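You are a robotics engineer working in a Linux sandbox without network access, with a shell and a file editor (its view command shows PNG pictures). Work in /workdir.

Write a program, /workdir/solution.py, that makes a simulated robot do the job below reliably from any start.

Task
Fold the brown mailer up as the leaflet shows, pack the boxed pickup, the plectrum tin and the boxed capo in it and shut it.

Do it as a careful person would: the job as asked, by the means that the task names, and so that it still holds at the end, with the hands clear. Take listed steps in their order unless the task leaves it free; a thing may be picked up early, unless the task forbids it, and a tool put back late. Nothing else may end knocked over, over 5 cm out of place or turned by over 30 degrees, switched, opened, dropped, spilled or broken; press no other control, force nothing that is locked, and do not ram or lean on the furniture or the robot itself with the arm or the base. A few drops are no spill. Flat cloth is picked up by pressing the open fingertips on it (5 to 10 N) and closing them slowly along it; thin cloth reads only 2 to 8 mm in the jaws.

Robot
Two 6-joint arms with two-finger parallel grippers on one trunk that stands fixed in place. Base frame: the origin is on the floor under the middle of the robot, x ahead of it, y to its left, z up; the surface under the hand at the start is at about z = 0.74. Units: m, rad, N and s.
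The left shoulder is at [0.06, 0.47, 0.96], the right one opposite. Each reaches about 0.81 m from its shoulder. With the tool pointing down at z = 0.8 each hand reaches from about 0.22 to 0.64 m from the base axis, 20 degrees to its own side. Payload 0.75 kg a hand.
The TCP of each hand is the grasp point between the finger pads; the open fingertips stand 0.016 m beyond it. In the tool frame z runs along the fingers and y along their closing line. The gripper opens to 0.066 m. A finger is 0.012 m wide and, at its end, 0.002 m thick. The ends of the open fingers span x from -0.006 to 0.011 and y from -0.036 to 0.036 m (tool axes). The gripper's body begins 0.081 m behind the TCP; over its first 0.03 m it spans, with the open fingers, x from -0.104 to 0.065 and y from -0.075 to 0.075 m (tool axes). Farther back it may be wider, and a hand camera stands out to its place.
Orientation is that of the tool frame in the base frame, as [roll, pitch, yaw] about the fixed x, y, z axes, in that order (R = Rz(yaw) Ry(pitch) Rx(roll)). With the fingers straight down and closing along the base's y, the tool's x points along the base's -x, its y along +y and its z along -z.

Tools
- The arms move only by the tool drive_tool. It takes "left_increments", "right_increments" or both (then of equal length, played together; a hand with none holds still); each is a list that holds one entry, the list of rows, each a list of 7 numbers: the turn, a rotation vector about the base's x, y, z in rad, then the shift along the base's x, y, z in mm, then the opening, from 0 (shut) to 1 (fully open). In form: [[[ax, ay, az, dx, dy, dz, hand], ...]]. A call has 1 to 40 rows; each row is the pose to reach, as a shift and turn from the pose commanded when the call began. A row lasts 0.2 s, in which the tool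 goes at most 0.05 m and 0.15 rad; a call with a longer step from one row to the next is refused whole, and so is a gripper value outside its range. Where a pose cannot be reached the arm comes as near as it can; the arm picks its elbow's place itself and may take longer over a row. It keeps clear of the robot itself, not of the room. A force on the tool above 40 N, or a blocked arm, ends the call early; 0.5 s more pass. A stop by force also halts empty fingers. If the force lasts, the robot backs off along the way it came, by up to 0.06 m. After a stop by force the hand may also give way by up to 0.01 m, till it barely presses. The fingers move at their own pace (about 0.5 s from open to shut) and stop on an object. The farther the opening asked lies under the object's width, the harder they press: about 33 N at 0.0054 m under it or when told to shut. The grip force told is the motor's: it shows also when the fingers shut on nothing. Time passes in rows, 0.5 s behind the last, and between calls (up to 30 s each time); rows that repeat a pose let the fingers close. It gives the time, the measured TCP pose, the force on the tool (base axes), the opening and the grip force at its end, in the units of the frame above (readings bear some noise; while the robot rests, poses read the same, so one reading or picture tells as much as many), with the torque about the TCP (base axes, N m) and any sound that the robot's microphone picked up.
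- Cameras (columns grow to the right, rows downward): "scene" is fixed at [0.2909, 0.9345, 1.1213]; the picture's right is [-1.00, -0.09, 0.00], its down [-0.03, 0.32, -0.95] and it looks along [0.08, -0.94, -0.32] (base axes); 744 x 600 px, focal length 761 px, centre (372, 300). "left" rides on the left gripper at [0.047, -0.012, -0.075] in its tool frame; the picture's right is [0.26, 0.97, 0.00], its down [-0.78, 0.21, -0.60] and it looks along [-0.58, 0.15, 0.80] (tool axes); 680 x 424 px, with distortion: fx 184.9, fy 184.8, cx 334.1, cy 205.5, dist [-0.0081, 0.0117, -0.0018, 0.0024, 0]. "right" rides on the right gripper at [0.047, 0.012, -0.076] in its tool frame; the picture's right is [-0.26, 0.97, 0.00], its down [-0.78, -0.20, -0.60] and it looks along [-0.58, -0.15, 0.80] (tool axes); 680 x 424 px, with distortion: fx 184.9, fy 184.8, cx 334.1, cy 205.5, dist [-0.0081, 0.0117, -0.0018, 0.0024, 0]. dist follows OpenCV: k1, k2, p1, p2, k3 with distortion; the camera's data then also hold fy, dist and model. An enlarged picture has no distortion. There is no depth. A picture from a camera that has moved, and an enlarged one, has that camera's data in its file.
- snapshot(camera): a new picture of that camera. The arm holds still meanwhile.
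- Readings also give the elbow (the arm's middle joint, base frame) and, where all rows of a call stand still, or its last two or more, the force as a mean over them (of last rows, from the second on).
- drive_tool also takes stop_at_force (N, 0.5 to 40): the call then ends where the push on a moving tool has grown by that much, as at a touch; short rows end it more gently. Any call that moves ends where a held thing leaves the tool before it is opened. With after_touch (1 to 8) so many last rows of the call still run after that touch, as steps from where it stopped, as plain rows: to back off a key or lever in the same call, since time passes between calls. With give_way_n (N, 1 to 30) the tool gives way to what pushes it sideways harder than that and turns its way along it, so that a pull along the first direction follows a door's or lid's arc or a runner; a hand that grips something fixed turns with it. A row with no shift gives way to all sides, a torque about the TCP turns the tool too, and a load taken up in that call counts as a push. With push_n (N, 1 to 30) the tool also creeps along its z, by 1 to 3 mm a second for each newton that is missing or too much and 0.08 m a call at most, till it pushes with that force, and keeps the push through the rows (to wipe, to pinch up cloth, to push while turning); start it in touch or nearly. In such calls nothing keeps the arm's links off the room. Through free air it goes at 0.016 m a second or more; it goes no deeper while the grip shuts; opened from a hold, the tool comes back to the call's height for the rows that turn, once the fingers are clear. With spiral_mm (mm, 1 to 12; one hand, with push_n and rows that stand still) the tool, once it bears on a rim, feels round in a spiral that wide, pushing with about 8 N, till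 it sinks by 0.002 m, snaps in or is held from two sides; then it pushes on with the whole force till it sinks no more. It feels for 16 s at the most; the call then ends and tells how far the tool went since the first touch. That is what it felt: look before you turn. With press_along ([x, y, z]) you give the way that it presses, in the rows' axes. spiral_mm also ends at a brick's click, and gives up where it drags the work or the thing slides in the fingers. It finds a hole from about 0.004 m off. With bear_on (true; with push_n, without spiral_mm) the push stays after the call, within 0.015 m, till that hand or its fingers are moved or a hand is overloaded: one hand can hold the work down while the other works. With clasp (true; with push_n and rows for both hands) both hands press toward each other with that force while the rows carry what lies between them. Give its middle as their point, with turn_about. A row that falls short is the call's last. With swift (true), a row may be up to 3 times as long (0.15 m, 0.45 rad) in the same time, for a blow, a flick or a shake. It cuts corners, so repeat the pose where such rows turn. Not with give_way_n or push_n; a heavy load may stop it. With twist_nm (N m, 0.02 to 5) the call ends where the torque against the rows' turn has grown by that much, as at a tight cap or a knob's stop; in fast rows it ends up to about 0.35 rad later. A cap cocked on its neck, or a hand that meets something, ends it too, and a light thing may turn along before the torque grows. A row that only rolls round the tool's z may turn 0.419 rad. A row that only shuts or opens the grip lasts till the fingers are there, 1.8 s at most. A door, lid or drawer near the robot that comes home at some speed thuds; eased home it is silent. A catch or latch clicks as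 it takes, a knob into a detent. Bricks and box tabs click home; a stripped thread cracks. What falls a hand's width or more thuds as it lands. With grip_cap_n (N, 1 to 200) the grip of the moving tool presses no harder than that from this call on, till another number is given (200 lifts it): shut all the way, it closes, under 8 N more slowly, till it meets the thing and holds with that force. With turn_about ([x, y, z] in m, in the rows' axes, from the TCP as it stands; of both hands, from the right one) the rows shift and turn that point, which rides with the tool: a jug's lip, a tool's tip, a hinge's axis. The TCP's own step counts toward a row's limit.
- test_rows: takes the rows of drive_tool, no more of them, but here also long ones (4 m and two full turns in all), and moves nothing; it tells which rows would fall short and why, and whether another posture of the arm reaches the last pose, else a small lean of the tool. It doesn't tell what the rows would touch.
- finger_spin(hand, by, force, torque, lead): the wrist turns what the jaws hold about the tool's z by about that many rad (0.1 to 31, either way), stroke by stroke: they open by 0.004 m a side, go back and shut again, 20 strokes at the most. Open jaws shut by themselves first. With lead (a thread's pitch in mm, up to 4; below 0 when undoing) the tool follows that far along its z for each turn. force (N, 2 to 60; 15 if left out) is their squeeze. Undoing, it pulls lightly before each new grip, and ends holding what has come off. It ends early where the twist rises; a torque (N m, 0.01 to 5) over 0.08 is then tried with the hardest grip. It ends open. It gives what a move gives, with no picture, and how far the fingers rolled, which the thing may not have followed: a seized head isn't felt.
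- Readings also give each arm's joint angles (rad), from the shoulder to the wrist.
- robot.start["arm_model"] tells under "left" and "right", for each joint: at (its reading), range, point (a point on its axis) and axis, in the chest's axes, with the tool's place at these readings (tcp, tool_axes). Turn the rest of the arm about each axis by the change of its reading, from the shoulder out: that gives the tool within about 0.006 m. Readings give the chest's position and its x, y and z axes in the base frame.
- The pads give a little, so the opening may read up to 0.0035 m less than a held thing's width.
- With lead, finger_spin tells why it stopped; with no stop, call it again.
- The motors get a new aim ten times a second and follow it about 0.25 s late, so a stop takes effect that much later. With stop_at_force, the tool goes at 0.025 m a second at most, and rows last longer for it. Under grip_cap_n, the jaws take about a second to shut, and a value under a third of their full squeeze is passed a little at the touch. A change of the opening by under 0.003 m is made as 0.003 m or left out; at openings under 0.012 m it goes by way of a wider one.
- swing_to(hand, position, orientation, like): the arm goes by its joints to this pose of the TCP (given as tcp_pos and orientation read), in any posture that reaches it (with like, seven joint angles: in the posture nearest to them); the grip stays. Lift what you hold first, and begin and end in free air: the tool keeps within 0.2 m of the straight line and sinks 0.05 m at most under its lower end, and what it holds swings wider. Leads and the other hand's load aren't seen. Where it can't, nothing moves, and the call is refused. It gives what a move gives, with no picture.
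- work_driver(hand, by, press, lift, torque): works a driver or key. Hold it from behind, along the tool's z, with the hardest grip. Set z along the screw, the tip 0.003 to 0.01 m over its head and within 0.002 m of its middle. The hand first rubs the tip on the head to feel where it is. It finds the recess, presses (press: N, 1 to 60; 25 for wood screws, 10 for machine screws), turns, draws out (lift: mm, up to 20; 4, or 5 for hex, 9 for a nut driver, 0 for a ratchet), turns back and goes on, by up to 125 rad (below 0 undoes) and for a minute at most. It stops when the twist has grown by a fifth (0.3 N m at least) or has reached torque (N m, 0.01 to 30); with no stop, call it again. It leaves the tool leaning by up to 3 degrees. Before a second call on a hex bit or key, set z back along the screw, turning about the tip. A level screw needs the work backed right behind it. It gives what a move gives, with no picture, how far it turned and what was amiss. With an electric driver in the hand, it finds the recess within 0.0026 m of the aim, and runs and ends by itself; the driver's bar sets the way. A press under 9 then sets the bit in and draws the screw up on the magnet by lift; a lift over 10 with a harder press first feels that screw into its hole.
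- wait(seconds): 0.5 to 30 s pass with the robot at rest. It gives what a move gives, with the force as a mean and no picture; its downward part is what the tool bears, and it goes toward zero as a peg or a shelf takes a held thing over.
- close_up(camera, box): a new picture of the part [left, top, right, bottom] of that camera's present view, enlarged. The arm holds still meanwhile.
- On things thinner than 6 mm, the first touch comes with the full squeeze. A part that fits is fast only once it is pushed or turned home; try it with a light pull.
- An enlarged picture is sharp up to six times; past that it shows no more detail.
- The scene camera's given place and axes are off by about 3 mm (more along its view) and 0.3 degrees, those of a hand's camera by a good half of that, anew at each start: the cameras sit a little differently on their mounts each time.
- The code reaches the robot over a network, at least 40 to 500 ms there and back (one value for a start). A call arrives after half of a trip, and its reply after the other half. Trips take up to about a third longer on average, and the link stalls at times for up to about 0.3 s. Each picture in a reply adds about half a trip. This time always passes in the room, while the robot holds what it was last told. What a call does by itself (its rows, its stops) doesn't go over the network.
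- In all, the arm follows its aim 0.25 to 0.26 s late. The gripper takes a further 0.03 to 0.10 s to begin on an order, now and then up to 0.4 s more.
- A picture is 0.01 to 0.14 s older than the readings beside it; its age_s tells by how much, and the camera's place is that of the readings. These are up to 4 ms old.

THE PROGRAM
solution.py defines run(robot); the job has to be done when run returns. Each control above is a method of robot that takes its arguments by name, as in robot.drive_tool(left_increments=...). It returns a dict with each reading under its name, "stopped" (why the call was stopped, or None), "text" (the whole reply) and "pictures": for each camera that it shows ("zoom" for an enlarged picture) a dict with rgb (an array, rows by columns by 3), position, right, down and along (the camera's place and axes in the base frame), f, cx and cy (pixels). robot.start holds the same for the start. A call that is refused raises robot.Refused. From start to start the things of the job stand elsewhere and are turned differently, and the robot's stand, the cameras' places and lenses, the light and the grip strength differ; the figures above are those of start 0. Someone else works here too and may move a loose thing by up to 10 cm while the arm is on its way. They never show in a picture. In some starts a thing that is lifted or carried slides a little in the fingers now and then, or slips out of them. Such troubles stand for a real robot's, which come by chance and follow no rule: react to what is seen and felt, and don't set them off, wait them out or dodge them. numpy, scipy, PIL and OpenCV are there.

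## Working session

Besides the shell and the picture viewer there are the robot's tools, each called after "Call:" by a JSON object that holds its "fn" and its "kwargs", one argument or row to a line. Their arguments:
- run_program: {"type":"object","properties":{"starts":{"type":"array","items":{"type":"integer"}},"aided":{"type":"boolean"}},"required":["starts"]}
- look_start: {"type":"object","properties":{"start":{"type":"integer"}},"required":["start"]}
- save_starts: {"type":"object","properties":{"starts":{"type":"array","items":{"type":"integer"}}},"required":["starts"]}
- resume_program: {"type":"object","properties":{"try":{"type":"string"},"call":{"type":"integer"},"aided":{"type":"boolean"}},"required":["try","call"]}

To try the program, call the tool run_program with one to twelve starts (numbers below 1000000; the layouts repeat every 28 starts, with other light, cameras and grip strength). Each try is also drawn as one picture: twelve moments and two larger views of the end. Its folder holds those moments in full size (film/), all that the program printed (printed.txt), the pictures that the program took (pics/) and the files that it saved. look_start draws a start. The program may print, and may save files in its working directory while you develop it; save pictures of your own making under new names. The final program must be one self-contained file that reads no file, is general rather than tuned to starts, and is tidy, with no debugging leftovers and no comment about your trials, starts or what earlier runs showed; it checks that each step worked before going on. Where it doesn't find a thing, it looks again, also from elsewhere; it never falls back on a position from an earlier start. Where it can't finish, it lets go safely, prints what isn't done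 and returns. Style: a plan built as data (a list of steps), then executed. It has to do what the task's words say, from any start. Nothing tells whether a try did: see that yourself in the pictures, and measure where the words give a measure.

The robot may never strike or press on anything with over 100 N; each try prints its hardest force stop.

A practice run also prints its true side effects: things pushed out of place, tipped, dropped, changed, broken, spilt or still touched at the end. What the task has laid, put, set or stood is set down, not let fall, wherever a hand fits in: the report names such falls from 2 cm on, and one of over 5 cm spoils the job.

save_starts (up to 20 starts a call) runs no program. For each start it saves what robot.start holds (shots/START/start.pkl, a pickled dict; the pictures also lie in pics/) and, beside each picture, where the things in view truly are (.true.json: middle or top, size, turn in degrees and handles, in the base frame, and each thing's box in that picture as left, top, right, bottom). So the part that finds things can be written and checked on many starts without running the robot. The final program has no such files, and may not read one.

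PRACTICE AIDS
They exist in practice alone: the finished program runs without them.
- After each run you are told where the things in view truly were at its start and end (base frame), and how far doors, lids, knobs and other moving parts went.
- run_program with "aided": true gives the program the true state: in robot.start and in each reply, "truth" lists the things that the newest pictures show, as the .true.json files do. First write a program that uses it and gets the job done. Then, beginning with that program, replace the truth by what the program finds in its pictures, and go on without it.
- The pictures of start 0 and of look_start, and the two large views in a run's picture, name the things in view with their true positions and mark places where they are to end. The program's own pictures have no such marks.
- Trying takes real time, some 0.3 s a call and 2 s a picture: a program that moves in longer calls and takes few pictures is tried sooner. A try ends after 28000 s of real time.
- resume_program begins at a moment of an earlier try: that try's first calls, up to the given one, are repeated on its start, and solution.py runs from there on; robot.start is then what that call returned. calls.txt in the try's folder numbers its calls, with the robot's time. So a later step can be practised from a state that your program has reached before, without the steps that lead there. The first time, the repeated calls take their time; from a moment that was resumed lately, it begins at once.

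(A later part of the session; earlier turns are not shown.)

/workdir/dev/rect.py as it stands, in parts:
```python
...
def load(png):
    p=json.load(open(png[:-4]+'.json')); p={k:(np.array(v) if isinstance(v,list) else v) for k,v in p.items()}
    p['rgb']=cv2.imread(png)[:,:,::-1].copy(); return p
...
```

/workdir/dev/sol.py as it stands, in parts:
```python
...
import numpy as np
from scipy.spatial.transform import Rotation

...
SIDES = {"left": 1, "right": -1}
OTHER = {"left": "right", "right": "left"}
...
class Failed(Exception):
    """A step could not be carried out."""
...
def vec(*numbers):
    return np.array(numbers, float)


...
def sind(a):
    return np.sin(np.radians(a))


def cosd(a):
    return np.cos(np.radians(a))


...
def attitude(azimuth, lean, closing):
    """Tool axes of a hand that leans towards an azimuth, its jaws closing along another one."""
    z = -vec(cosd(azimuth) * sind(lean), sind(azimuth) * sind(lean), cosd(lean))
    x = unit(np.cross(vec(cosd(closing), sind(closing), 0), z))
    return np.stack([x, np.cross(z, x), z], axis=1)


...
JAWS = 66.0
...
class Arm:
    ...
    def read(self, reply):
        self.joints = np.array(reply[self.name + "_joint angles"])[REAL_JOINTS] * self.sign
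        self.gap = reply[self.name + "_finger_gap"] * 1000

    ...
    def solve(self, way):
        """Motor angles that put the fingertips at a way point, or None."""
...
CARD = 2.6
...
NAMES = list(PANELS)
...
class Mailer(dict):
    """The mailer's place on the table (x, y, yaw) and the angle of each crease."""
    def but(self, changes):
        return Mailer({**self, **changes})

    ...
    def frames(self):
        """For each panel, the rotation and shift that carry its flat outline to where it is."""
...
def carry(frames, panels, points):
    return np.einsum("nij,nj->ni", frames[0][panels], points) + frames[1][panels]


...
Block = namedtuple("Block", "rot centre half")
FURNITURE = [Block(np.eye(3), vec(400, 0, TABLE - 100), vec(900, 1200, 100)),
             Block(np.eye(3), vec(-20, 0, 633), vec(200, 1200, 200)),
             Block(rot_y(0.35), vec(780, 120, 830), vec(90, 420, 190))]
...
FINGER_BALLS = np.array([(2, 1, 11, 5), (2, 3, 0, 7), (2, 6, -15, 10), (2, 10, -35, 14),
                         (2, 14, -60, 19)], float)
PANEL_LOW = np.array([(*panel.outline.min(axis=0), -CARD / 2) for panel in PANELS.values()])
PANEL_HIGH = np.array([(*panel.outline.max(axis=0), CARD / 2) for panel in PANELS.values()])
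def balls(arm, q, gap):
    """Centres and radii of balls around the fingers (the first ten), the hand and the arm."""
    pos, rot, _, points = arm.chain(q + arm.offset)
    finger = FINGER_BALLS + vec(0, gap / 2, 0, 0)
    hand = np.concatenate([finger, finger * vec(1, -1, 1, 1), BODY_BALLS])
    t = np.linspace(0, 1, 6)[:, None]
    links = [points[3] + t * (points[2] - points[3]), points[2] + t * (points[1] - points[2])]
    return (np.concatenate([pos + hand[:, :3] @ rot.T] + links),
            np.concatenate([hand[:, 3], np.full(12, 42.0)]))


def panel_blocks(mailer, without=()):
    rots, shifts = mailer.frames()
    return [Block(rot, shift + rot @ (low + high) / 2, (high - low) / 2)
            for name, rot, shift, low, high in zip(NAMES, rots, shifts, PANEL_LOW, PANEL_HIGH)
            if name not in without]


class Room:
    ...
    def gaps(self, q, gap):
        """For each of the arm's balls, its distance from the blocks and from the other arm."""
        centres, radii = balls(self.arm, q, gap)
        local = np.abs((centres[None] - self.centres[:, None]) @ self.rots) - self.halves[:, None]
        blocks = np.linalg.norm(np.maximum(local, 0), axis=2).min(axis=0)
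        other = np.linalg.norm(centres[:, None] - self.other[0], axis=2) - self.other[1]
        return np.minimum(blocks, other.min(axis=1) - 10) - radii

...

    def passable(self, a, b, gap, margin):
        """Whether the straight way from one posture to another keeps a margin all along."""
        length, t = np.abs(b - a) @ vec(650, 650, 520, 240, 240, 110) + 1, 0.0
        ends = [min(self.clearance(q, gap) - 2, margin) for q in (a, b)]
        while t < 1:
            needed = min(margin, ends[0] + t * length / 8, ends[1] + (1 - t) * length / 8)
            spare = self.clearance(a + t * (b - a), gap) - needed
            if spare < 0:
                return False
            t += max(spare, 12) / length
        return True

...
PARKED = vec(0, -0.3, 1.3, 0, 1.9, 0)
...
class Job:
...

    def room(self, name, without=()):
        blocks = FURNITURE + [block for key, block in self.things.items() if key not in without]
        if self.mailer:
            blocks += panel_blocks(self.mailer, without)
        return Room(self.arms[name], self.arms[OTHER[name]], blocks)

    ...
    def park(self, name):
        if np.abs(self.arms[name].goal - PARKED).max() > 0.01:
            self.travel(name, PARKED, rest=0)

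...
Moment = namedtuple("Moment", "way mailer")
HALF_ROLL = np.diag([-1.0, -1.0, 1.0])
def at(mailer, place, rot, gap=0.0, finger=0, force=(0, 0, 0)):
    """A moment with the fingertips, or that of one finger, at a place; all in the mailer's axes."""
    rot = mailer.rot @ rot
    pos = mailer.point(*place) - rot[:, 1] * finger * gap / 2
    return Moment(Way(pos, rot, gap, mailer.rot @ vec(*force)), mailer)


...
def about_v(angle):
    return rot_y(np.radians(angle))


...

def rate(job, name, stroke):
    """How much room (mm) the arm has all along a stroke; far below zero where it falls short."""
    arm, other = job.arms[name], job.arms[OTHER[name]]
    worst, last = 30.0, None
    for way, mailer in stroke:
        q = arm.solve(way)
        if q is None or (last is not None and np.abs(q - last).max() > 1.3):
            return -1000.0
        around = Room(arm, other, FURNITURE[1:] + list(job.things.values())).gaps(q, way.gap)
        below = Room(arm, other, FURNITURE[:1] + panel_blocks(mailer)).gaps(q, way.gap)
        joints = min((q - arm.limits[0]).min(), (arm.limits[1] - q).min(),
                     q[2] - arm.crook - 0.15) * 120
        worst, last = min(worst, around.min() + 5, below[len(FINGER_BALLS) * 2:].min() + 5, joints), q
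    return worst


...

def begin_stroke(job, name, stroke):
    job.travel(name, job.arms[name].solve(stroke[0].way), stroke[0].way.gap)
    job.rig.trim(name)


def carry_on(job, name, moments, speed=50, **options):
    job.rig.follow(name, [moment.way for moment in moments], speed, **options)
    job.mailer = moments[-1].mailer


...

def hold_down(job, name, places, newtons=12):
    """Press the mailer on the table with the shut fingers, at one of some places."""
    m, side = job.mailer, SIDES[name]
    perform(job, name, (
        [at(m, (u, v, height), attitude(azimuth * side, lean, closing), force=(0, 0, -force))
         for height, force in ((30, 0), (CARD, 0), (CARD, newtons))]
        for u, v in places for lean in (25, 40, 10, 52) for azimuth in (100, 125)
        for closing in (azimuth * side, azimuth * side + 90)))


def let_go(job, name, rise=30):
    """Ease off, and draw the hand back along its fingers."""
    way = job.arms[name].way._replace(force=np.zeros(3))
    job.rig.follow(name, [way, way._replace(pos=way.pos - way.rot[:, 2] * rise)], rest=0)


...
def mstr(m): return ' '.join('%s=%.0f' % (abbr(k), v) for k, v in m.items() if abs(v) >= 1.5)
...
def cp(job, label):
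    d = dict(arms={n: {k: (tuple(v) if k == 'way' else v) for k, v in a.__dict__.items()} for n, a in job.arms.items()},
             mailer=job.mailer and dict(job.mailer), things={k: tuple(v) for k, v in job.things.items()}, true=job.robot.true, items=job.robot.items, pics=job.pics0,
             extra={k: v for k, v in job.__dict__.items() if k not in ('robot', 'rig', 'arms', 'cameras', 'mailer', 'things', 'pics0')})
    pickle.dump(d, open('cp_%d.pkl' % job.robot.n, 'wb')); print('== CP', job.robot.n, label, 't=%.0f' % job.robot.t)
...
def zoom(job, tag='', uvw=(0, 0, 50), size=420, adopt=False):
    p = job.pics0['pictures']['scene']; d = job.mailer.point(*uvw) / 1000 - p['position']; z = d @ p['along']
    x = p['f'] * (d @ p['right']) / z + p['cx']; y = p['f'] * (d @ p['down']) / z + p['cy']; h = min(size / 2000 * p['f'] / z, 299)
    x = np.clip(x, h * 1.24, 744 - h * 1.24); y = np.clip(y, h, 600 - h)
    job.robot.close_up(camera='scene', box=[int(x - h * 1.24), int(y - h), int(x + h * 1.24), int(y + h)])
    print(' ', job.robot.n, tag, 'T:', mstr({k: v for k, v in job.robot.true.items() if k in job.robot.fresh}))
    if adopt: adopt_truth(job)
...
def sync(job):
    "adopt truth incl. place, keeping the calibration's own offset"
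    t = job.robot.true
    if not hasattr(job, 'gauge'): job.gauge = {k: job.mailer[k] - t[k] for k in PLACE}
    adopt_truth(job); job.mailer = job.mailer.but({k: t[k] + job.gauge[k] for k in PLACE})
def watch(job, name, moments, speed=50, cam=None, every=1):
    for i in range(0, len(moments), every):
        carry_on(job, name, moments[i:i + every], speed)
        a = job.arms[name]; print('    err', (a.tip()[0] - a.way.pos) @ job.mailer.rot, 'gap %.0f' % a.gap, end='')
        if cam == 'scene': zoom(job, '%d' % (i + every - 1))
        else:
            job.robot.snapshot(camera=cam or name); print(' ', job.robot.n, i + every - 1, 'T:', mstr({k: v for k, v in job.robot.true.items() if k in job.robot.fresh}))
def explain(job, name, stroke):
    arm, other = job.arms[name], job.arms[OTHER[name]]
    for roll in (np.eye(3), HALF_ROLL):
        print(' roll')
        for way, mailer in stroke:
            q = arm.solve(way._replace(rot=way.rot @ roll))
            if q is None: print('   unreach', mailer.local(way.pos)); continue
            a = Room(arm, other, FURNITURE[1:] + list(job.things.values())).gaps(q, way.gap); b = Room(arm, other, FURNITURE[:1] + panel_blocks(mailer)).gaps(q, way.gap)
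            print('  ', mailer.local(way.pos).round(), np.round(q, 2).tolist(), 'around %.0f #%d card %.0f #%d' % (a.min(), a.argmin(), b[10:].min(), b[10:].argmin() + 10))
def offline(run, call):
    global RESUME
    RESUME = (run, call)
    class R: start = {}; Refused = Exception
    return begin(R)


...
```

```bash
cd /workdir && python3 - <<'E'
s=open('src/d_room.py').read()
s=s.replace('''    """Centres and radii of balls around the fingers (the first ten), the hand and the arm."""''','''    """Rows (x, y, z, radius) of balls around the fingers (the first ten), the hand and the arm."""''')
s=s.replace('''    return (np.concatenate([pos + hand[:, :3] @ rot.T] + links),
            np.concatenate([hand[:, 3], np.full(12, 42.0)]))
''','''    return np.column_stack([np.concatenate([pos + hand[:, :3] @ rot.T] + links),
                            np.concatenate([hand[:, 3], np.full(12, 42.0)])])


def stack(blocks):
    return Block(*map(np.array, zip(*blocks)))


def from_blocks(spheres, blocks):
    """For each ball, its distance from the nearest of some stacked blocks."""
    local = np.abs((spheres[None, :, :3] - blocks.centre[:, None]) @ blocks.rot)
    return (np.linalg.norm(np.maximum(local - blocks.half[:, None], 0), axis=2).min(axis=0)
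            - spheres[:, 3])


def from_balls(spheres, others):
    return (cdist(spheres[:, :3], others[:, :3]) - others[:, 3]).min(axis=1) - spheres[:, 3] - 10
''')
a=s.index("def panel_blocks"); b=s.index("    def passable")
s=s[:a]+'''def panel_blocks(mailer):
    rots, shifts = mailer.frames()
    centres = carry((rots, shifts), np.arange(len(NAMES)), (PANEL_LOW + PANEL_HIGH) / 2)
    return list(map(Block, rots, centres, (PANEL_HIGH - PANEL_LOW) / 2))


class Room:
    """What one arm has to keep clear of: blocks, and the other arm where it stands."""

    def __init__(self, arm, other, blocks):
        self.arm, self.blocks = arm, stack(blocks)
        self.other = balls(other, other.goal, other.way.gap)

    def clearance(self, q, gap):
        spheres = balls(self.arm, q, gap)
        return min(from_blocks(spheres, self.blocks).min(), from_balls(spheres, self.other).min())

'''+s[b:]
open('src/d_room.py','w').write(s)
s=open('src/a_core.py').read().replace("from scipy.spatial.transform","from scipy.spatial.distance import cdist\nfrom scipy.spatial.transform"); open('src/a_core.py','w').write(s)
s=open('src/f_job.py').read()
s=s.replace('''    def room(self, name, without=()):
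        blocks = FURNITURE + [block for key, block in self.things.items() if key not in without]
        if self.mailer:
            blocks += panel_blocks(self.mailer, without)
''','''    def room(self, name):
        blocks = FURNITURE + list(self.things.values())
        if self.mailer:
            blocks += panel_blocks(self.mailer)
''')
open('src/f_job.py','w').write(s)
s=open('src/g_stroke.py').read()
a=s.index("def rate("); b=s.index("def begin_stroke")
s=s[:a]+'''def rate(job, name, stroke, others, enough=-1000):
    """How much room (mm) an arm has all along a stroke, and the balls that it sweeps."""
    arm, postures = job.arms[name], []
    for moment in stroke:
        q = arm.solve(moment.way)
        if q is None or (postures and np.abs(q - postures[-1]).max() > 1.3):
            return -1000, None
        postures.append(q)
    postures = np.array(postures)
    worst = 120 * min((postures - arm.limits[0]).min(), (arm.limits[1] - postures).min(),
                      (postures[:, 2].min() - arm.crook - 0.13) * 0.6)
    around, swept = stack(FURNITURE[1:] + list(job.things.values())), []
    for q, (way, mailer) in zip(postures, stroke):
        if worst < enough:
            return worst, None
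        spheres = balls(arm, q, way.gap)
        below = stack(FURNITURE[:1] + panel_blocks(mailer))
        worst = min(worst, from_blocks(spheres, around).min() + 5, from_balls(spheres, others).min(),
                    from_blocks(spheres[2 * len(FINGER_BALLS):], below).min() + 5)
        swept.append(spheres)
    return worst, np.concatenate(swept)


Choice = namedtuple("Choice", "score name stroke swept")


def choices(job, name, strokes, others=None, ample=15):
    """The strokes that an arm has room for, best first; earlier ones are preferred."""
    arm, other = job.arms[name], job.arms[OTHER[name]]
    others = balls(other, other.goal, other.way.gap) if others is None else others
    found, best = [], 0
    for rank, stroke in enumerate(strokes):
        rolled = [Moment(way._replace(rot=way.rot @ HALF_ROLL), mailer) for way, mailer in stroke]
        for option in (stroke, rolled):
            room, swept = rate(job, name, option, others, 0)
            if room >= 0:
                score = min(room, ample) - 0.3 * rank - abs(arm.solve(option[0].way)[5])
                found.append(Choice(score, name, option, swept))
                best = max(best, score)
        if best > ample - 0.3 * rank - 2:
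            break
    return sorted(found, key=lambda choice: -choice.score)


def best_stroke(job, name, strokes):
    for choice in choices(job, name, strokes):
        return choice.stroke
    raise Failed(f"no room for the {name} hand")


'''+s[b:]
a=s.index("def hold_down("); b=s.index("def let_go")
s=s[:a]+'''def holds(mailer, name, places, later):
    """Ways to press the mailer down at one of some places, while it takes some later shapes."""
    side = SIDES[name]
    for lean, (u, v), azimuth, across in itertools.product(
            (30, 45, 15, 55), places, (100, 130, 70), (1, 0)):
        rot = mailer.rot.T @ attitude(azimuth * side, lean, azimuth * side + 90 * across)
        moments = [at(mailer, (u, v, height), rot, 30.0 * across, force=(0, 0, -force))
                   for height, force in ((30, 0), (CARD, 0), (CARD, 13))]
        yield moments + [Moment(moments[-1].way, shape) for shape in later]


def team_up(job, tasks):
    """Of tasks (hand, strokes, places to hold at), the best stroke with a hold for the other hand."""
    best = (-np.inf, None, None)
    for rank, (name, strokes, places) in enumerate(tasks):
        parked = balls(job.arms[OTHER[name]], PARKED, JAWS)
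        for work in choices(job, name, strokes, parked)[:3]:
            shapes = [moment.mailer for moment in work.stroke[::-4]]
            for hold in choices(job, OTHER[name], holds(job.mailer, OTHER[name], places, shapes),
                                work.swept)[:1]:
                best = max(best, (min(work.score, hold.score + 4) - rank, work, hold),
                           key=lambda entry: entry[0])
            if best[0] > 8:
                return best[1:]
    if best[1] is None:
        raise Failed("no room for both hands")
    return best[1:]


def take_hold(job, hold):
    begin_stroke(job, hold.name, hold.stroke)
    carry_on(job, hold.name, hold.stroke[1:3])


'''+s[b:]
open('src/g_stroke.py','w').write(s)
s=open('dev/hook.py').read()
s=s.replace("a = Room(arm, other, FURNITURE[1:] + list(job.things.values())).gaps(q, way.gap); b = Room(arm, other, FURNITURE[:1] + panel_blocks(mailer)).gaps(q, way.gap)","sp = balls(arm, q, way.gap); a = from_blocks(sp, stack(FURNITURE[1:] + list(job.things.values()))); b = from_blocks(sp, stack(FURNITURE[:1] + panel_blocks(mailer)))")
s+='''def desc(job, c):
    w, m = c.stroke[min(2, len(c.stroke) - 1)]; z = -w.rot[:, 2] @ m.rot; y = w.rot[:, 1] @ m.rot; x = w.rot[:, 0] @ m.rot
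    return '%s %.0f at %s lean %.0f az %.0f close %.0f cam %s' % (c.name, c.score, m.local(w.pos).round(), np.degrees(np.arccos(z[2])), np.degrees(np.arctan2(z[1], z[0])), np.degrees(np.arctan2(y[1], y[0])), x.round(1))
'''
open('dev/hook.py','w').write(s)
E
cat > src/h_fold.py <<'E'
# ------------------------------------------------------------------ folding

def wall_stroke(m, wall, v, lean, end):
    """One finger's flat side takes the top edge of the front or back wall up and over.

    A wall that still lies flat is taken up by friction, the finger pushing towards its crease.
    """
    out, start = (1 if wall == "back" else -1), m[wall]
    height = 68.3 if abs(v) > 95 else 70.7
    rot = about_v(10 * out) @ attitude(90, lean, 90 - 90 * out)
    corner = 5 * sind(abs(lean))

    def moment(angle, spare, depth, push=0.0, press=0.0):
        edge = vec(61.5 + height * cosd(angle), v, height * sind(angle) + CARD / 2)
        place = edge + vec(spare - depth * 0.18, 0, -depth)
        place[2] = max(place[2], corner)
        return at(m.but({wall: angle}), place * vec(out, 1, 1), rot, 32.0, 1,
                  (-out * push * cosd(angle), 0, -push * sind(angle) - press))

    if start < 10:
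        stroke = [moment(start, 7, -25), moment(start, 7, 20), moment(start, 7, 20, 0, 2),
                  moment(start, 0, 20, 2, 2), moment(start, 0, 20, 6, 1)]
        stroke += [moment(angle, 0, 1 - corner, push) for angle, push in ((15, 6), (30, 4), (45, 1))]
        start = 45
    else:
        stroke = [moment(start, 3, -25), moment(start, 7, 10), moment(start, -1, 10)]
    for angle in np.linspace(start, end, int((end - start) / 13) + 2)[1:]:
        spare = -1 if angle < 80 else -1 + 14 * max(0, np.tan(np.radians(angle - 80)))
        stroke.append(moment(angle, spare, 14))
    return stroke


def wall_tasks(m, wall):
    if wall == "back":
        right_side = [(-35, -75), (-35, -45), (-35, -125)]
        full = [(name, [wall_stroke(m, wall, 111 * side, lean * side, 112) for lean in (45, 38, 52)],
                 [(u, -v * side) for u, v in right_side] if m[wall] < 10 else
                 [(u, v * side) for u in (-25, 15) for v in (-60, -78, 0)])
                for name, side in SIDES.items()]
        if m[wall] >= 10:
            return full
        return full + [("left", [wall_stroke(m, wall, -111, lean, 50) for lean in (0, -15, 15, 30)],
                        right_side)]
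    return [(name, [wall_stroke(m, wall, v, lean * side, 112) for lean in (20, 0, 35, 48)],
             [(25, v - 25 * side), (25, v - 50 * side)])
            for name, side, v in (("left", 1, -30), ("right", -1, -60), ("left", 1, 30))]
E
cat > dev/x.py <<'E'
RESUME = ('011_start2',39)
def experiment(job):
    sync(job)
    for k in range(2):
        work,hold=team_up(job,wall_tasks(job.mailer,'back')); print(desc(job,work),'|',desc(job,hold))
        take_hold(job,hold); st=work.stroke
        begin_stroke(job,work.name,st)
        if job.mailer['back']<10: watch(job,work.name,st[1:5],25,every=4); st=st[4:]
        watch(job,work.name,st[1:],40,every=3)
        zoom(job,'end'); let_go(job,work.name,50); zoom(job,'released'); job.robot.wait(seconds=20); zoom(job,'20 s'); sync(job)
        job.park(work.name); let_go(job,hold.name); job.park(hold.name); zoom(job,'free'); sync(job); cp(job,'back')
        if job.mailer['back']>80: break
E
dev/build.sh dev/hook.py dev/x.py; cat > dev/t4.py <<'E'
import sys; sys.path.insert(0,'dev')
from sol import *
job=offline('011_start2',39); L=pickle.load(open('dev/layouts.pkl','rb'))
for s in range(28):
    job.things={k:Block(*v) for k,v in L[s].items() if k!='M'}
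    for a in (0,25):
        job.mailer=Mailer(L[s]['M']).but({'back':a}); t=time.time()
        try: w,h=team_up(job,wall_tasks(job.mailer,'back')); print(s,a,desc(job,w)[:48],'|',desc(job,h)[:55],'%.1f'%(time.time()-t))
        except Failed as e: print(s,a,e,mstr(job.mailer))
E
python3 dev/t4.py
```

```text
0 0 no room for both hands x=319 y=145 yaw=-7
0 25 no room for both hands back=25 x=319 y=145 yaw=-7
1 0 no room for both hands x=308 y=75 yaw=21
1 25 no room for both hands back=25 x=308 y=75 yaw=21
2 0 no room for both hands x=307 y=152 yaw=11
2 25 no room for both hands back=25 x=307 y=152 yaw=11
3 0 no room for both hands x=316 y=243 yaw=34
3 25 no room for both hands back=25 x=316 y=243 yaw=34
4 0 no room for both hands x=324 y=123 yaw=-34
4 25 no room for both hands back=25 x=324 y=123 yaw=-34
5 0 no room for both hands x=316 y=123 yaw=-17
5 25 no room for both hands back=25 x=316 y=123 yaw=-17
6 0 no room for both hands x=335 y=203 yaw=37
6 25 no room for both hands back=25 x=335 y=203 yaw=37
7 0 no room for both hands x=335 y=184 yaw=11
7 25 no room for both hands back=25 x=335 y=184 yaw=11
8 0 no room for both hands x=341 y=294 yaw=10
8 25 no room for both hands back=25 x=341 y=294 yaw=10
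9 0 no room for both hands x=285 y=149 yaw=19
9 25 no room for both hands back=25 x=285 y=149 yaw=19
10 0 no room for both hands x=348 y=236 yaw=4
10 25 no room for both hands back=25 x=348 y=236 yaw=4
11 0 no room for both hands x=338 y=235 yaw=13
11 25 no room for both hands back=25 x=338 y=235 yaw=13
12 0 no room for both hands x=349 y=96 yaw=13
12 25 no room for both hands back=25 x=349 y=96 yaw=13
13 0 no room for both hands x=284 y=104 yaw=22
13 25 no room for both hands back=25 x=284 y=104 yaw=22
14 0 no room for both hands x=338 y=289 yaw=5
14 25 no room for both hands back=25 x=338 y=289 yaw=5
15 0 no room for both hands x=299 y=243 yaw=-26
15 25 no room for both hands back=25 x=299 y=243 yaw=-26
16 0 no room for both hands x=336 y=137 yaw=38
16 25 no room for both hands back=25 x=336 y=137 yaw=38
17 0 no room for both hands x=326 y=37 yaw=18
17 25 no room for both hands back=25 x=326 y=37 yaw=18
18 0 no room for both hands x=312 y=187 yaw=37
18 25 no room for both hands back=25 x=312 y=187 yaw=37
19 0 no room for both hands x=404 y=171 yaw=28
19 25 no room for both hands back=25 x=404 y=171 yaw=28
20 0 no room for both hands x=383 y=263 yaw=23
20 25 no room for both hands back=25 x=383 y=263 yaw=23
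21 0 no room for both hands x=370 y=291 yaw=-15
21 25 no room for both hands back=25 x=370 y=291 yaw=-15
22 0 no room for both hands x=368 y=244 yaw=8
22 25 no room for both hands back=25 x=368 y=244 yaw=8
23 0 no room for both hands x=311 y=141 yaw=23
23 25 no room for both hands back=25 x=311 y=141 yaw=23
24 0 no room for both hands x=288 y=138 yaw=-15
24 25 no room for both hands back=25 x=288 y=138 yaw=-15
25 0 no room for both hands x=294 y=119 yaw=-10
25 25 no room for both hands back=25 x=294 y=119 yaw=-10
26 0 no room for both hands x=310 y=74 yaw=9
26 25 no room for both hands back=25 x=310 y=74 yaw=9
27 0 no room for both hands x=380 y=251 yaw=10
27 25 no room for both hands back=25 x=380 y=251 yaw=10
```

```bash
cd /workdir && ls -la src dev && wc -l src/*.py dev/*.py
```

```text
dev:
total 17608
drwxr-xr-x 2 agent agent    4096 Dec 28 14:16 .
drwxr-xr-x 8 agent agent    4096 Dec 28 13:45 ..
-rwxr-xr-x 1 agent agent     376 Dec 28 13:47 build.sh
-rw-r--r-- 1 agent agent    3184 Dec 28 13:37 cal.py
-rw-r--r-- 1 agent agent    1622 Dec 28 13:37 cal2.py
-rw-r--r-- 1 agent agent    1031 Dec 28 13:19 e1.py
-rw-r--r-- 1 agent agent     786 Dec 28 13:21 e2.py
-rw-r--r-- 1 agent agent    2033 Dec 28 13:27 e3.py
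-rw-r--r-- 1 agent agent    1133 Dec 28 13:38 e4.py
-rw-r--r-- 1 agent agent    1362 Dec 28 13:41 fr.py
-rw-r--r-- 1 agent agent     672 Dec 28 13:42 fr2.py
-rw-r--r-- 1 agent agent    1089 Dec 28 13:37 ft.py
-rw-r--r-- 1 agent agent    7108 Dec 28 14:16 hook.py
-rw-r--r-- 1 agent agent    1736 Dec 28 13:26 kin.py
-rw-r--r-- 1 agent agent    1629 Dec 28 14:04 lay.py
-rw-r--r-- 1 agent agent   29647 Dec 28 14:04 layouts.pkl
-rw-r--r-- 1 agent agent 3319894 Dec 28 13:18 leaf.png
-rw-r--r-- 1 agent agent    4059 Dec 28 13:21 lib0.py
-rw-r--r-- 1 agent agent 2196034 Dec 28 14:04 m.png
-rw-r--r-- 1 agent agent    1432 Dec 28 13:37 model.py
-rw-r--r-- 1 agent agent     642 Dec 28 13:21 mont.py
-rw-r--r-- 1 agent agent     686 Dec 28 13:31 mos.py
-rw-r--r-- 1 agent agent 2111016 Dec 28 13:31 mosaic.png
-rwxr-xr-x 1 agent agent     173 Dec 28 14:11 p.sh
-rw-r--r-- 1 agent agent 2589395 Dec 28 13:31 r.png
-rw-r--r-- 1 agent agent    2478 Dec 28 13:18 rect.py
-rw-r--r-- 1 agent agent     947 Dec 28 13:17 sheet.py
-rw-r--r-- 1 agent agent 3144234 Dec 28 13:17 sheet0.png
-rw-r--r-- 1 agent agent 3321615 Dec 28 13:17 sheet12.png
-rw-r--r-- 1 agent agent 1128706 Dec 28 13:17 sheet24.png
-rw-r--r-- 1 agent agent   52668 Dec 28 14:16 sol.py
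-rw-r--r-- 1 agent agent    1399 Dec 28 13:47 t1.py
-rw-r--r-- 1 agent agent    2323 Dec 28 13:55 t2.py
-rw-r--r-- 1 agent agent    1030 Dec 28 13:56 t3.py
-rw-r--r-- 1 agent agent     492 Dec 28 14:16 t4.py
-rw-r--r-- 1 agent agent     873 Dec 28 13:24 top.py
-rw-r--r-- 1 agent agent     689 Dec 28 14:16 x.py

src:
total 64
drwxr-xr-x 2 agent agent  4096 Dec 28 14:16 .
drwxr-xr-x 8 agent agent  4096 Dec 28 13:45 ..
-rw-r--r-- 1 agent agent 11492 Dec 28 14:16 a_core.py
-rw-r--r-- 1 agent agent  3478 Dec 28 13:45 b_model.py
-rw-r--r-- 1 agent agent 12890 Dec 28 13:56 c_vision.py
-rw-r--r-- 1 agent agent  4611 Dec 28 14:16 d_room.py
-rw-r--r-- 1 agent agent  4049 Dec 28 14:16 f_job.py
-rw-r--r-- 1 agent agent  5958 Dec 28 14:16 g_stroke.py
-rw-r--r-- 1 agent agent  2379 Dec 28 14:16 h_fold.py
   267 src/a_core.py
    84 src/b_model.py
   249 src/c_vision.py
    93 src/d_room.py
    96 src/f_job.py
   145 src/g_stroke.py
    46 src/h_fold.py
    48 dev/cal.py
    24 dev/cal2.py
    20 dev/e1.py
    16 dev/e2.py
    29 dev/e3.py
    24 dev/e4.py
    21 dev/fr.py
    10 dev/fr2.py
    20 dev/ft.py
   104 dev/hook.py
    29 dev/kin.py
    25 dev/lay.py
    71 dev/lib0.py
    21 dev/model.py
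    11 dev/mont.py
    10 dev/mos.py
    44 dev/rect.py
    18 dev/sheet.py
  1110 dev/sol.py
    21 dev/t1.py
    32 dev/t2.py
    15 dev/t3.py
     9 dev/t4.py
    18 dev/top.py
    12 dev/x.py
  2742 total
```

```bash
cd /workdir && cat src/a_core.py src/b_model.py
```

```text
"""Fold the brown mailer, pack the pickup, the tin and the capo, and shut it.

Lengths are in millimetres, forces in newtons, and angles in degrees except those of joints.
The mailer's own axes are u (towards the lid), v (to the left) and w (up from the table).
"""
import copy
import itertools
from collections import namedtuple

import cv2
import numpy as np
from scipy.spatial.distance import cdist
from scipy.spatial.transform import Rotation

TABLE = 740.0
SIDES = {"left": 1, "right": -1}
OTHER = {"left": "right", "right": "left"}
UP = np.array([0.0, 0.0, 1.0])


class Failed(Exception):
    """A step could not be carried out."""


# ------------------------------------------------------------------ geometry

def vec(*numbers):
    return np.array(numbers, float)


def unit(v):
    return np.asarray(v, float) / np.linalg.norm(v)


def sind(a):
    return np.sin(np.radians(a))


def cosd(a):
    return np.cos(np.radians(a))


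def rot_x(a):
    c, s = np.cos(a), np.sin(a)
    return np.array([[1, 0, 0], [0, c, -s], [0, s, c]])


def rot_y(a):
    c, s = np.cos(a), np.sin(a)
    return np.array([[c, 0, s], [0, 1, 0], [-s, 0, c]])


def rot_z(a):
    c, s = np.cos(a), np.sin(a)
    return np.array([[c, -s, 0], [s, c, 0], [0, 0, 1]])


def rot_exp(v):
    return cv2.Rodrigues(np.asarray(v, float))[0]


def rot_log(matrix):
    return Rotation.from_matrix(matrix).as_rotvec()


def attitude(azimuth, lean, closing):
    """Tool axes of a hand that leans towards an azimuth, its jaws closing along another one."""
    z = -vec(cosd(azimuth) * sind(lean), sind(azimuth) * sind(lean), cosd(lean))
    x = unit(np.cross(vec(cosd(closing), sind(closing), 0), z))
    return np.stack([x, np.cross(z, x), z], axis=1)


# ------------------------------------------------------------------ the arms

JAWS = 66.0
TIP = vec(3.5, 0, 16)
STIFFNESS = vec(50, 265, 227, 78, 37, 10.4) * 1e3
SAG = vec(0, 3.0, 1.6, 14, 8, 0) * 1e-6
FRICTION = vec(2.2, 4.0, 4.5, 2.0, 2.5, 2.0) * 1e-3
FRICTION_PER_LOAD = vec(0, 1.2, 0.4, 0, 0, 0) * 1e-6
HAND_IN_LINK = np.array([[0, 0, 1.0], [0, 1, 0], [-1, 0, 0]])
REAL_JOINTS = [0, 1, 3, 4, 5, 6]

# A place for the point between the fingertips, with the opening and the force to press with.
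Way = namedtuple("Way", "pos rot gap force", defaults=(0.0, np.zeros(3)))


class Arm:
    """Kinematics of one arm, its calibration, and what it has last been told."""

    def __init__(self, name, start):
        model = start["arm_model"][name]
        points = np.array(model["point"]) * 1000
        self.name = name
        self.sign = vec(-1, 1, 1, -1, 1, -1) if name == "left" else np.ones(6)
        self.shoulder = np.array(start["chest position"]) * 1000 + points[1]
        upper = points[3] - points[1]
        self.upper = np.linalg.norm(upper)
        self.fore = np.linalg.norm(points[5] - points[3])
        self.hand = np.linalg.norm(np.array(model["tcp"]) * 1000 - points[5])
        outward = np.cross(model["axis"][1], UP)
        self.crook = np.arctan2(upper @ outward, upper[2]) - model["at"][1]
        self.limits = np.array(model["range"])[REAL_JOINTS].T + [[0.06], [-0.06]]
        self.limits[0, 4] = 0.17
        self.offset = np.zeros(6)
        self.camera_shift = np.zeros(3)
        self.bias = np.zeros(6)
        self.sliding = np.zeros(6)
        self.read(start)
        self.goal = self.joints
        self.sent = self.chain(self.joints)[:2]
        self.way = Way(*self.tip(self.joints), JAWS)

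    def read(self, reply):
        self.joints = np.array(reply[self.name + "_joint angles"])[REAL_JOINTS] * self.sign
        self.gap = reply[self.name + "_finger_gap"] * 1000

    def chain(self, q):
        """TCP, tool axes, joint axes and joint points at the joint angles q."""
        waist = rot_z(q[0])
        elbow = self.shoulder + waist @ rot_y(q[1] + self.crook)[:, 2] * self.upper
        fore = waist @ rot_y(q[1] + q[2] - np.pi / 2)
        wrist = elbow + fore[:, 0] * self.fore
        rolled = fore @ rot_x(q[3])
        bent = rolled @ rot_y(q[4])
        rot = bent @ rot_x(q[5]) @ HAND_IN_LINK
        axes = np.array([UP, waist[:, 1], waist[:, 1], fore[:, 0], rolled[:, 1], bent[:, 0]])
        points = np.array([self.shoulder, self.shoulder, elbow, wrist, wrist, wrist])
        return wrist + rot[:, 2] * self.hand, rot, axes, points

    def tip(self, q=None):
        """True pose of the point between the fingertips at motor angles q (the present ones)."""
        pos, rot = self.chain((self.joints if q is None else q) + self.offset)[:2]
        return pos + rot @ TIP, rot

    def solve(self, way):
        """Motor angles that put the fingertips at a way point, or None."""
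        reach = way.pos - way.rot @ (TIP + UP * self.hand) - self.shoulder
        radius = np.hypot(reach[0], reach[1])
        cosine = (reach @ reach - self.upper ** 2 - self.fore ** 2) / (2 * self.upper * self.fore)
        if abs(cosine) > 0.992:
            return None
        bend = np.arccos(cosine)
        waist = np.arctan2(reach[1], reach[0])
        lift = (np.arctan2(radius, reach[2]) - self.crook
                - np.arctan2(self.fore * np.sin(bend), self.upper + self.fore * cosine))
        elbow = bend + self.crook
        m = (rot_z(waist) @ rot_y(lift + elbow - np.pi / 2)).T @ way.rot @ HAND_IN_LINK.T
        roll, pitch = np.arctan2(m[1, 0], -m[2, 0]), np.arccos(np.clip(m[0, 0], -1, 1))
        spin = np.arctan2(m[0, 1], m[0, 2])
        q = vec(waist, lift, elbow, roll, pitch, spin) - self.offset
        return q if np.all(q > self.limits[0]) and np.all(q < self.limits[1]) else None

    def aim(self, q, force):
        """Angles to command so that the soft joints come to rest at q, pressing with force."""
        pos, rot, axes, points = self.chain(q)
        masses = ((7.85, (points[1] + points[2]) / 2, 2), (7.35, (points[2] + points[3]) / 2, 3),
                  (8.8, points[3] + rot @ vec(-8, 0, 85), 6))
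        weight = np.zeros(6)
        for newtons, centre, carriers in masses:
            weight[:carriers] -= (newtons * np.cross(axes, centre - points)[:, 2])[:carriers]
        pressing = np.cross(axes, pos + rot @ TIP - points) @ force
        friction = FRICTION + FRICTION_PER_LOAD * np.abs(weight)
        return q + self.bias - SAG * weight + friction * self.sliding + pressing / STIFFNESS

    def cartesian(self, ways, speed, turn, start=None):
        """Stations (angles, way) a fifth of a second apart on straight lines through ways."""
        stations, (q, last) = [], start or (self.goal, self.way)
        for way in ways:
            spin = rot_log(way.rot @ last.rot.T)
            count = int(np.ceil(max(np.linalg.norm(way.pos - last.pos) / (speed / 5),
                                    np.degrees(np.linalg.norm(spin)) / (turn / 5),
                                    np.linalg.norm(way.force - last.force) / 2.5,
                                    abs(way.gap - last.gap) / (speed / 3), 1)))
            for t in np.arange(1, count + 1) / count:
                between = Way(last.pos + t * (way.pos - last.pos), rot_exp(t * spin) @ last.rot,
                              last.gap + t * (way.gap - last.gap),
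                              last.force + t * (way.force - last.force))
                before, q = q, self.solve(between)
                if q is None or np.abs(q - before).max() > 1.5:
                    raise Failed(f"the {self.name} hand cannot reach {between.pos.round()}")
                stations.append((q, between))
            last = way
        return stations

    def jointwise(self, postures, gap):
        """Stations on straight lines in joint space through postures."""
        stations, last = [], self.goal
        for q in postures:
            poses = [self.tip(last + t * (q - last)) for t in np.linspace(0, 1, 7)]
            count = int(np.ceil(max(max(np.linalg.norm(b[0] - a[0]) / 38,
                                        np.linalg.norm(rot_log(b[1] @ a[1].T)) / 0.13)
                                    for a, b in zip(poses, poses[1:])) * 6 + 1e-6))
            count = max(count, int(np.abs(q - last).max() / 0.2) + 1)
            for t in np.arange(1, count + 1) / count:
                between = last + t * (q - last)
                stations.append((between, Way(*self.tip(between), gap)))
            last = q
        return stations

    def commands(self, stations):
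        """TCP poses and openings to send for stations, each within a row's reach of the last."""
        poses, (pos, rot) = [], self.sent
        for q, way in stations:
            self.sliding = np.clip(self.sliding + (q - self.goal) / 0.003, -1, 1)
            self.goal, self.way = q, way
            new_pos, new_rot = self.chain(self.aim(q, way.force))[:2]
            spin = rot_log(new_rot @ rot.T)
            count = int(max(np.linalg.norm(new_pos - pos) / 49, np.linalg.norm(spin) / 0.147)) + 1
            poses += [(pos + t * (new_pos - pos), rot_exp(t * spin) @ rot, way.gap)
                      for t in np.arange(1, count + 1) / count]
            pos, rot = new_pos, new_rot
        return poses


class Rig:
    """Both arms behind the robot's controls."""

    def __init__(self, robot):
        self.robot = robot
        self.arms = {name: Arm(name, robot.start) for name in SIDES}
        self.reply = robot.start

    def take(self, reply):
        self.reply = reply
        for arm in self.arms.values():
            arm.read(reply)

    def swing(self, name, q):
        """Go to a posture by an absolute command, which tells what the arm is aiming at."""
        arm = self.arms[name]
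        arm.sliding, arm.bias = np.sign(q - arm.joints), np.zeros(6)
        arm.sent = arm.chain(arm.aim(q, np.zeros(3)))[:2]
        self.take(self.robot.swing_to(
            hand=name, position=(arm.sent[0] / 1000).tolist(),
            orientation=Rotation.from_matrix(arm.sent[1]).as_euler("xyz").tolist(),
            like=np.insert(q * arm.sign, 2, 0).tolist()))
        arm.goal, arm.way = q, Way(*arm.tip(q), arm.way.gap)

    def play(self, stations, rest=1, **options):
        """Send the stations of one or both arms, then stand still for some rows."""
        poses = {name: self.arms[name].commands(part) for name, part in stations.items()}
        total = max(map(len, poses.values())) + rest
        for first in range(0, total, 40):
            rows = {}
            for name, part in poses.items():
                arm = self.arms[name]
                chunk = [part[min(i, len(part) - 1)] for i in range(first, min(first + 40, total))]
                rows[name + "_increments"] = [[
                    [*rot_log(rot @ arm.sent[1].T).tolist(), *(pos - arm.sent[0]).tolist(),
                     float(np.clip(gap / JAWS, 0, 1))] for pos, rot, gap in chunk]]
                arm.sent = chunk[-1][:2]
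            self.take(self.robot.drive_tool(**rows, **options))
            if self.reply["stopped"]:
                raise Failed(self.reply["stopped"])

    def follow(self, name, ways, speed=60, turn=35, **options):
        self.play({name: self.arms[name].cartesian(ways, speed, turn)}, **options)

    def trim(self, name):
        """With the hand in free air: take out what is left of the joints' tracking error."""
        arm = self.arms[name]
        if np.linalg.norm(arm.tip()[0] - arm.way.pos) > 1.2:
            goal, way = arm.goal, arm.way
            arm.bias = arm.bias + goal - arm.joints
            arm.goal = arm.joints
            self.play({name: [(goal, way)]})


# ------------------------------------------------------------------ the mailer

CARD = 2.6
Panel = namedtuple("Panel", "parent pivot axis outline")


def make_panels():
    """The die-cut blank: each panel's outline and crease, as it lies flat."""
    def mirrored(points):
        return [(u, -v) for u, v in reversed(points)]

    def whole(half):
        return half + mirrored(half)

    panels = {
        "base": (None, (0, 0), (0, 0), whole([(61.5, 98.2), (-61.5, 98.2)])),
        "front": ("base", (-61.5, 0), (0, 1),
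                  whole([(-61.5, 94.8), (-132.2, 94.8), (-132.2, 10.5), (-123, 5)])),
        "back": ("base", (61.5, 0), (0, -1), whole([(132.4, 94.8), (61.5, 94.8)])),
        "lid": ("back", (132.4, 0), (0, -1), whole([(252, 86.8), (132.4, 86.8)])),
        "tuck": ("lid", (252, 0), (0, -1),
                 whole([(315.9, 60), (313, 71), (305, 79), (294, 81.8), (252, 81.8)])),
    }
    ear = [(65, 94.8), (130, 94.8), (128.2, 126), (114.9, 151.2), (67, 151.2), (65, 147)]
    wing = [(135, 86.8), (245, 86.8), (223.2, 147.7), (185.4, 147.7), (170, 138.5), (157, 127.5),
            (143, 111), (137, 98)]
    for side, s in SIDES.items():
        for name, parent, crease, outline in (
                ("front ear", "front", 94.8, [(-u, v) for u, v in reversed(ear)]),
                ("back ear", "back", 94.8, ear),
                ("wing", "lid", 86.8, wing),
                ("outer", "base", 98.2, [(-63, 98.2), (63, 98.2), (63, 169.4), (-63, 169.4)]),
                ("top", side + " outer", 169.4,
                 [(-59, 169.4), (59, 169.4), (59, 176.3), (-59, 176.3)]),
                ("inner", side + " top", 176.3,
                 [(-59, 176.3), (59, 176.3), (55.7, 243.3), (-55.7, 243.3)])):
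            panels[f"{side} {name}"] = (parent, (0, s * crease), (s, 0),
                                        outline if s > 0 else mirrored(outline))
    return {name: Panel(parent, vec(*pivot, 0), vec(*axis, 0), np.array(outline, float))
            for name, (parent, pivot, axis, outline) in panels.items()}


PANELS = make_panels()
NAMES = list(PANELS)
CREASES = NAMES[1:]


class Mailer(dict):
    """The mailer's place on the table (x, y, yaw) and the angle of each crease."""

    def but(self, changes):
        return Mailer({**self, **changes})

    @property
    def rot(self):
        return rot_z(np.radians(self["yaw"]))

    def point(self, *uvw):
        return vec(self["x"], self["y"], TABLE) + self.rot @ vec(*uvw)

    def local(self, pos):
        return (pos - self.point(0, 0, 0)) @ self.rot

    def frames(self):
        """For each panel, the rotation and shift that carry its flat outline to where it is."""
        frames = {"base": (self.rot, self.point(0, 0, CARD / 2))}
        for name in CREASES:
            panel = PANELS[name]
            rot, pos = frames[panel.parent]
            turned = rot @ rot_exp(panel.axis * np.radians(self[name]))
            frames[name] = (turned, pos + (rot - turned) @ panel.pivot)
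        return (np.array([frames[name][0] for name in NAMES]),
                np.array([frames[name][1] for name in NAMES]))

    def on(self, name, u, v, height=0.0):
        """Where the point (u, v) of the flat blank is now, taken as part of a panel."""
        rots, shifts = self.frames()
        return rots[NAMES.index(name)] @ vec(u, v, height) + shifts[NAMES.index(name)]


def flat_mailer(x, y, yaw):
    return Mailer(dict.fromkeys(CREASES, 0.0), x=x, y=y, yaw=yaw)
```

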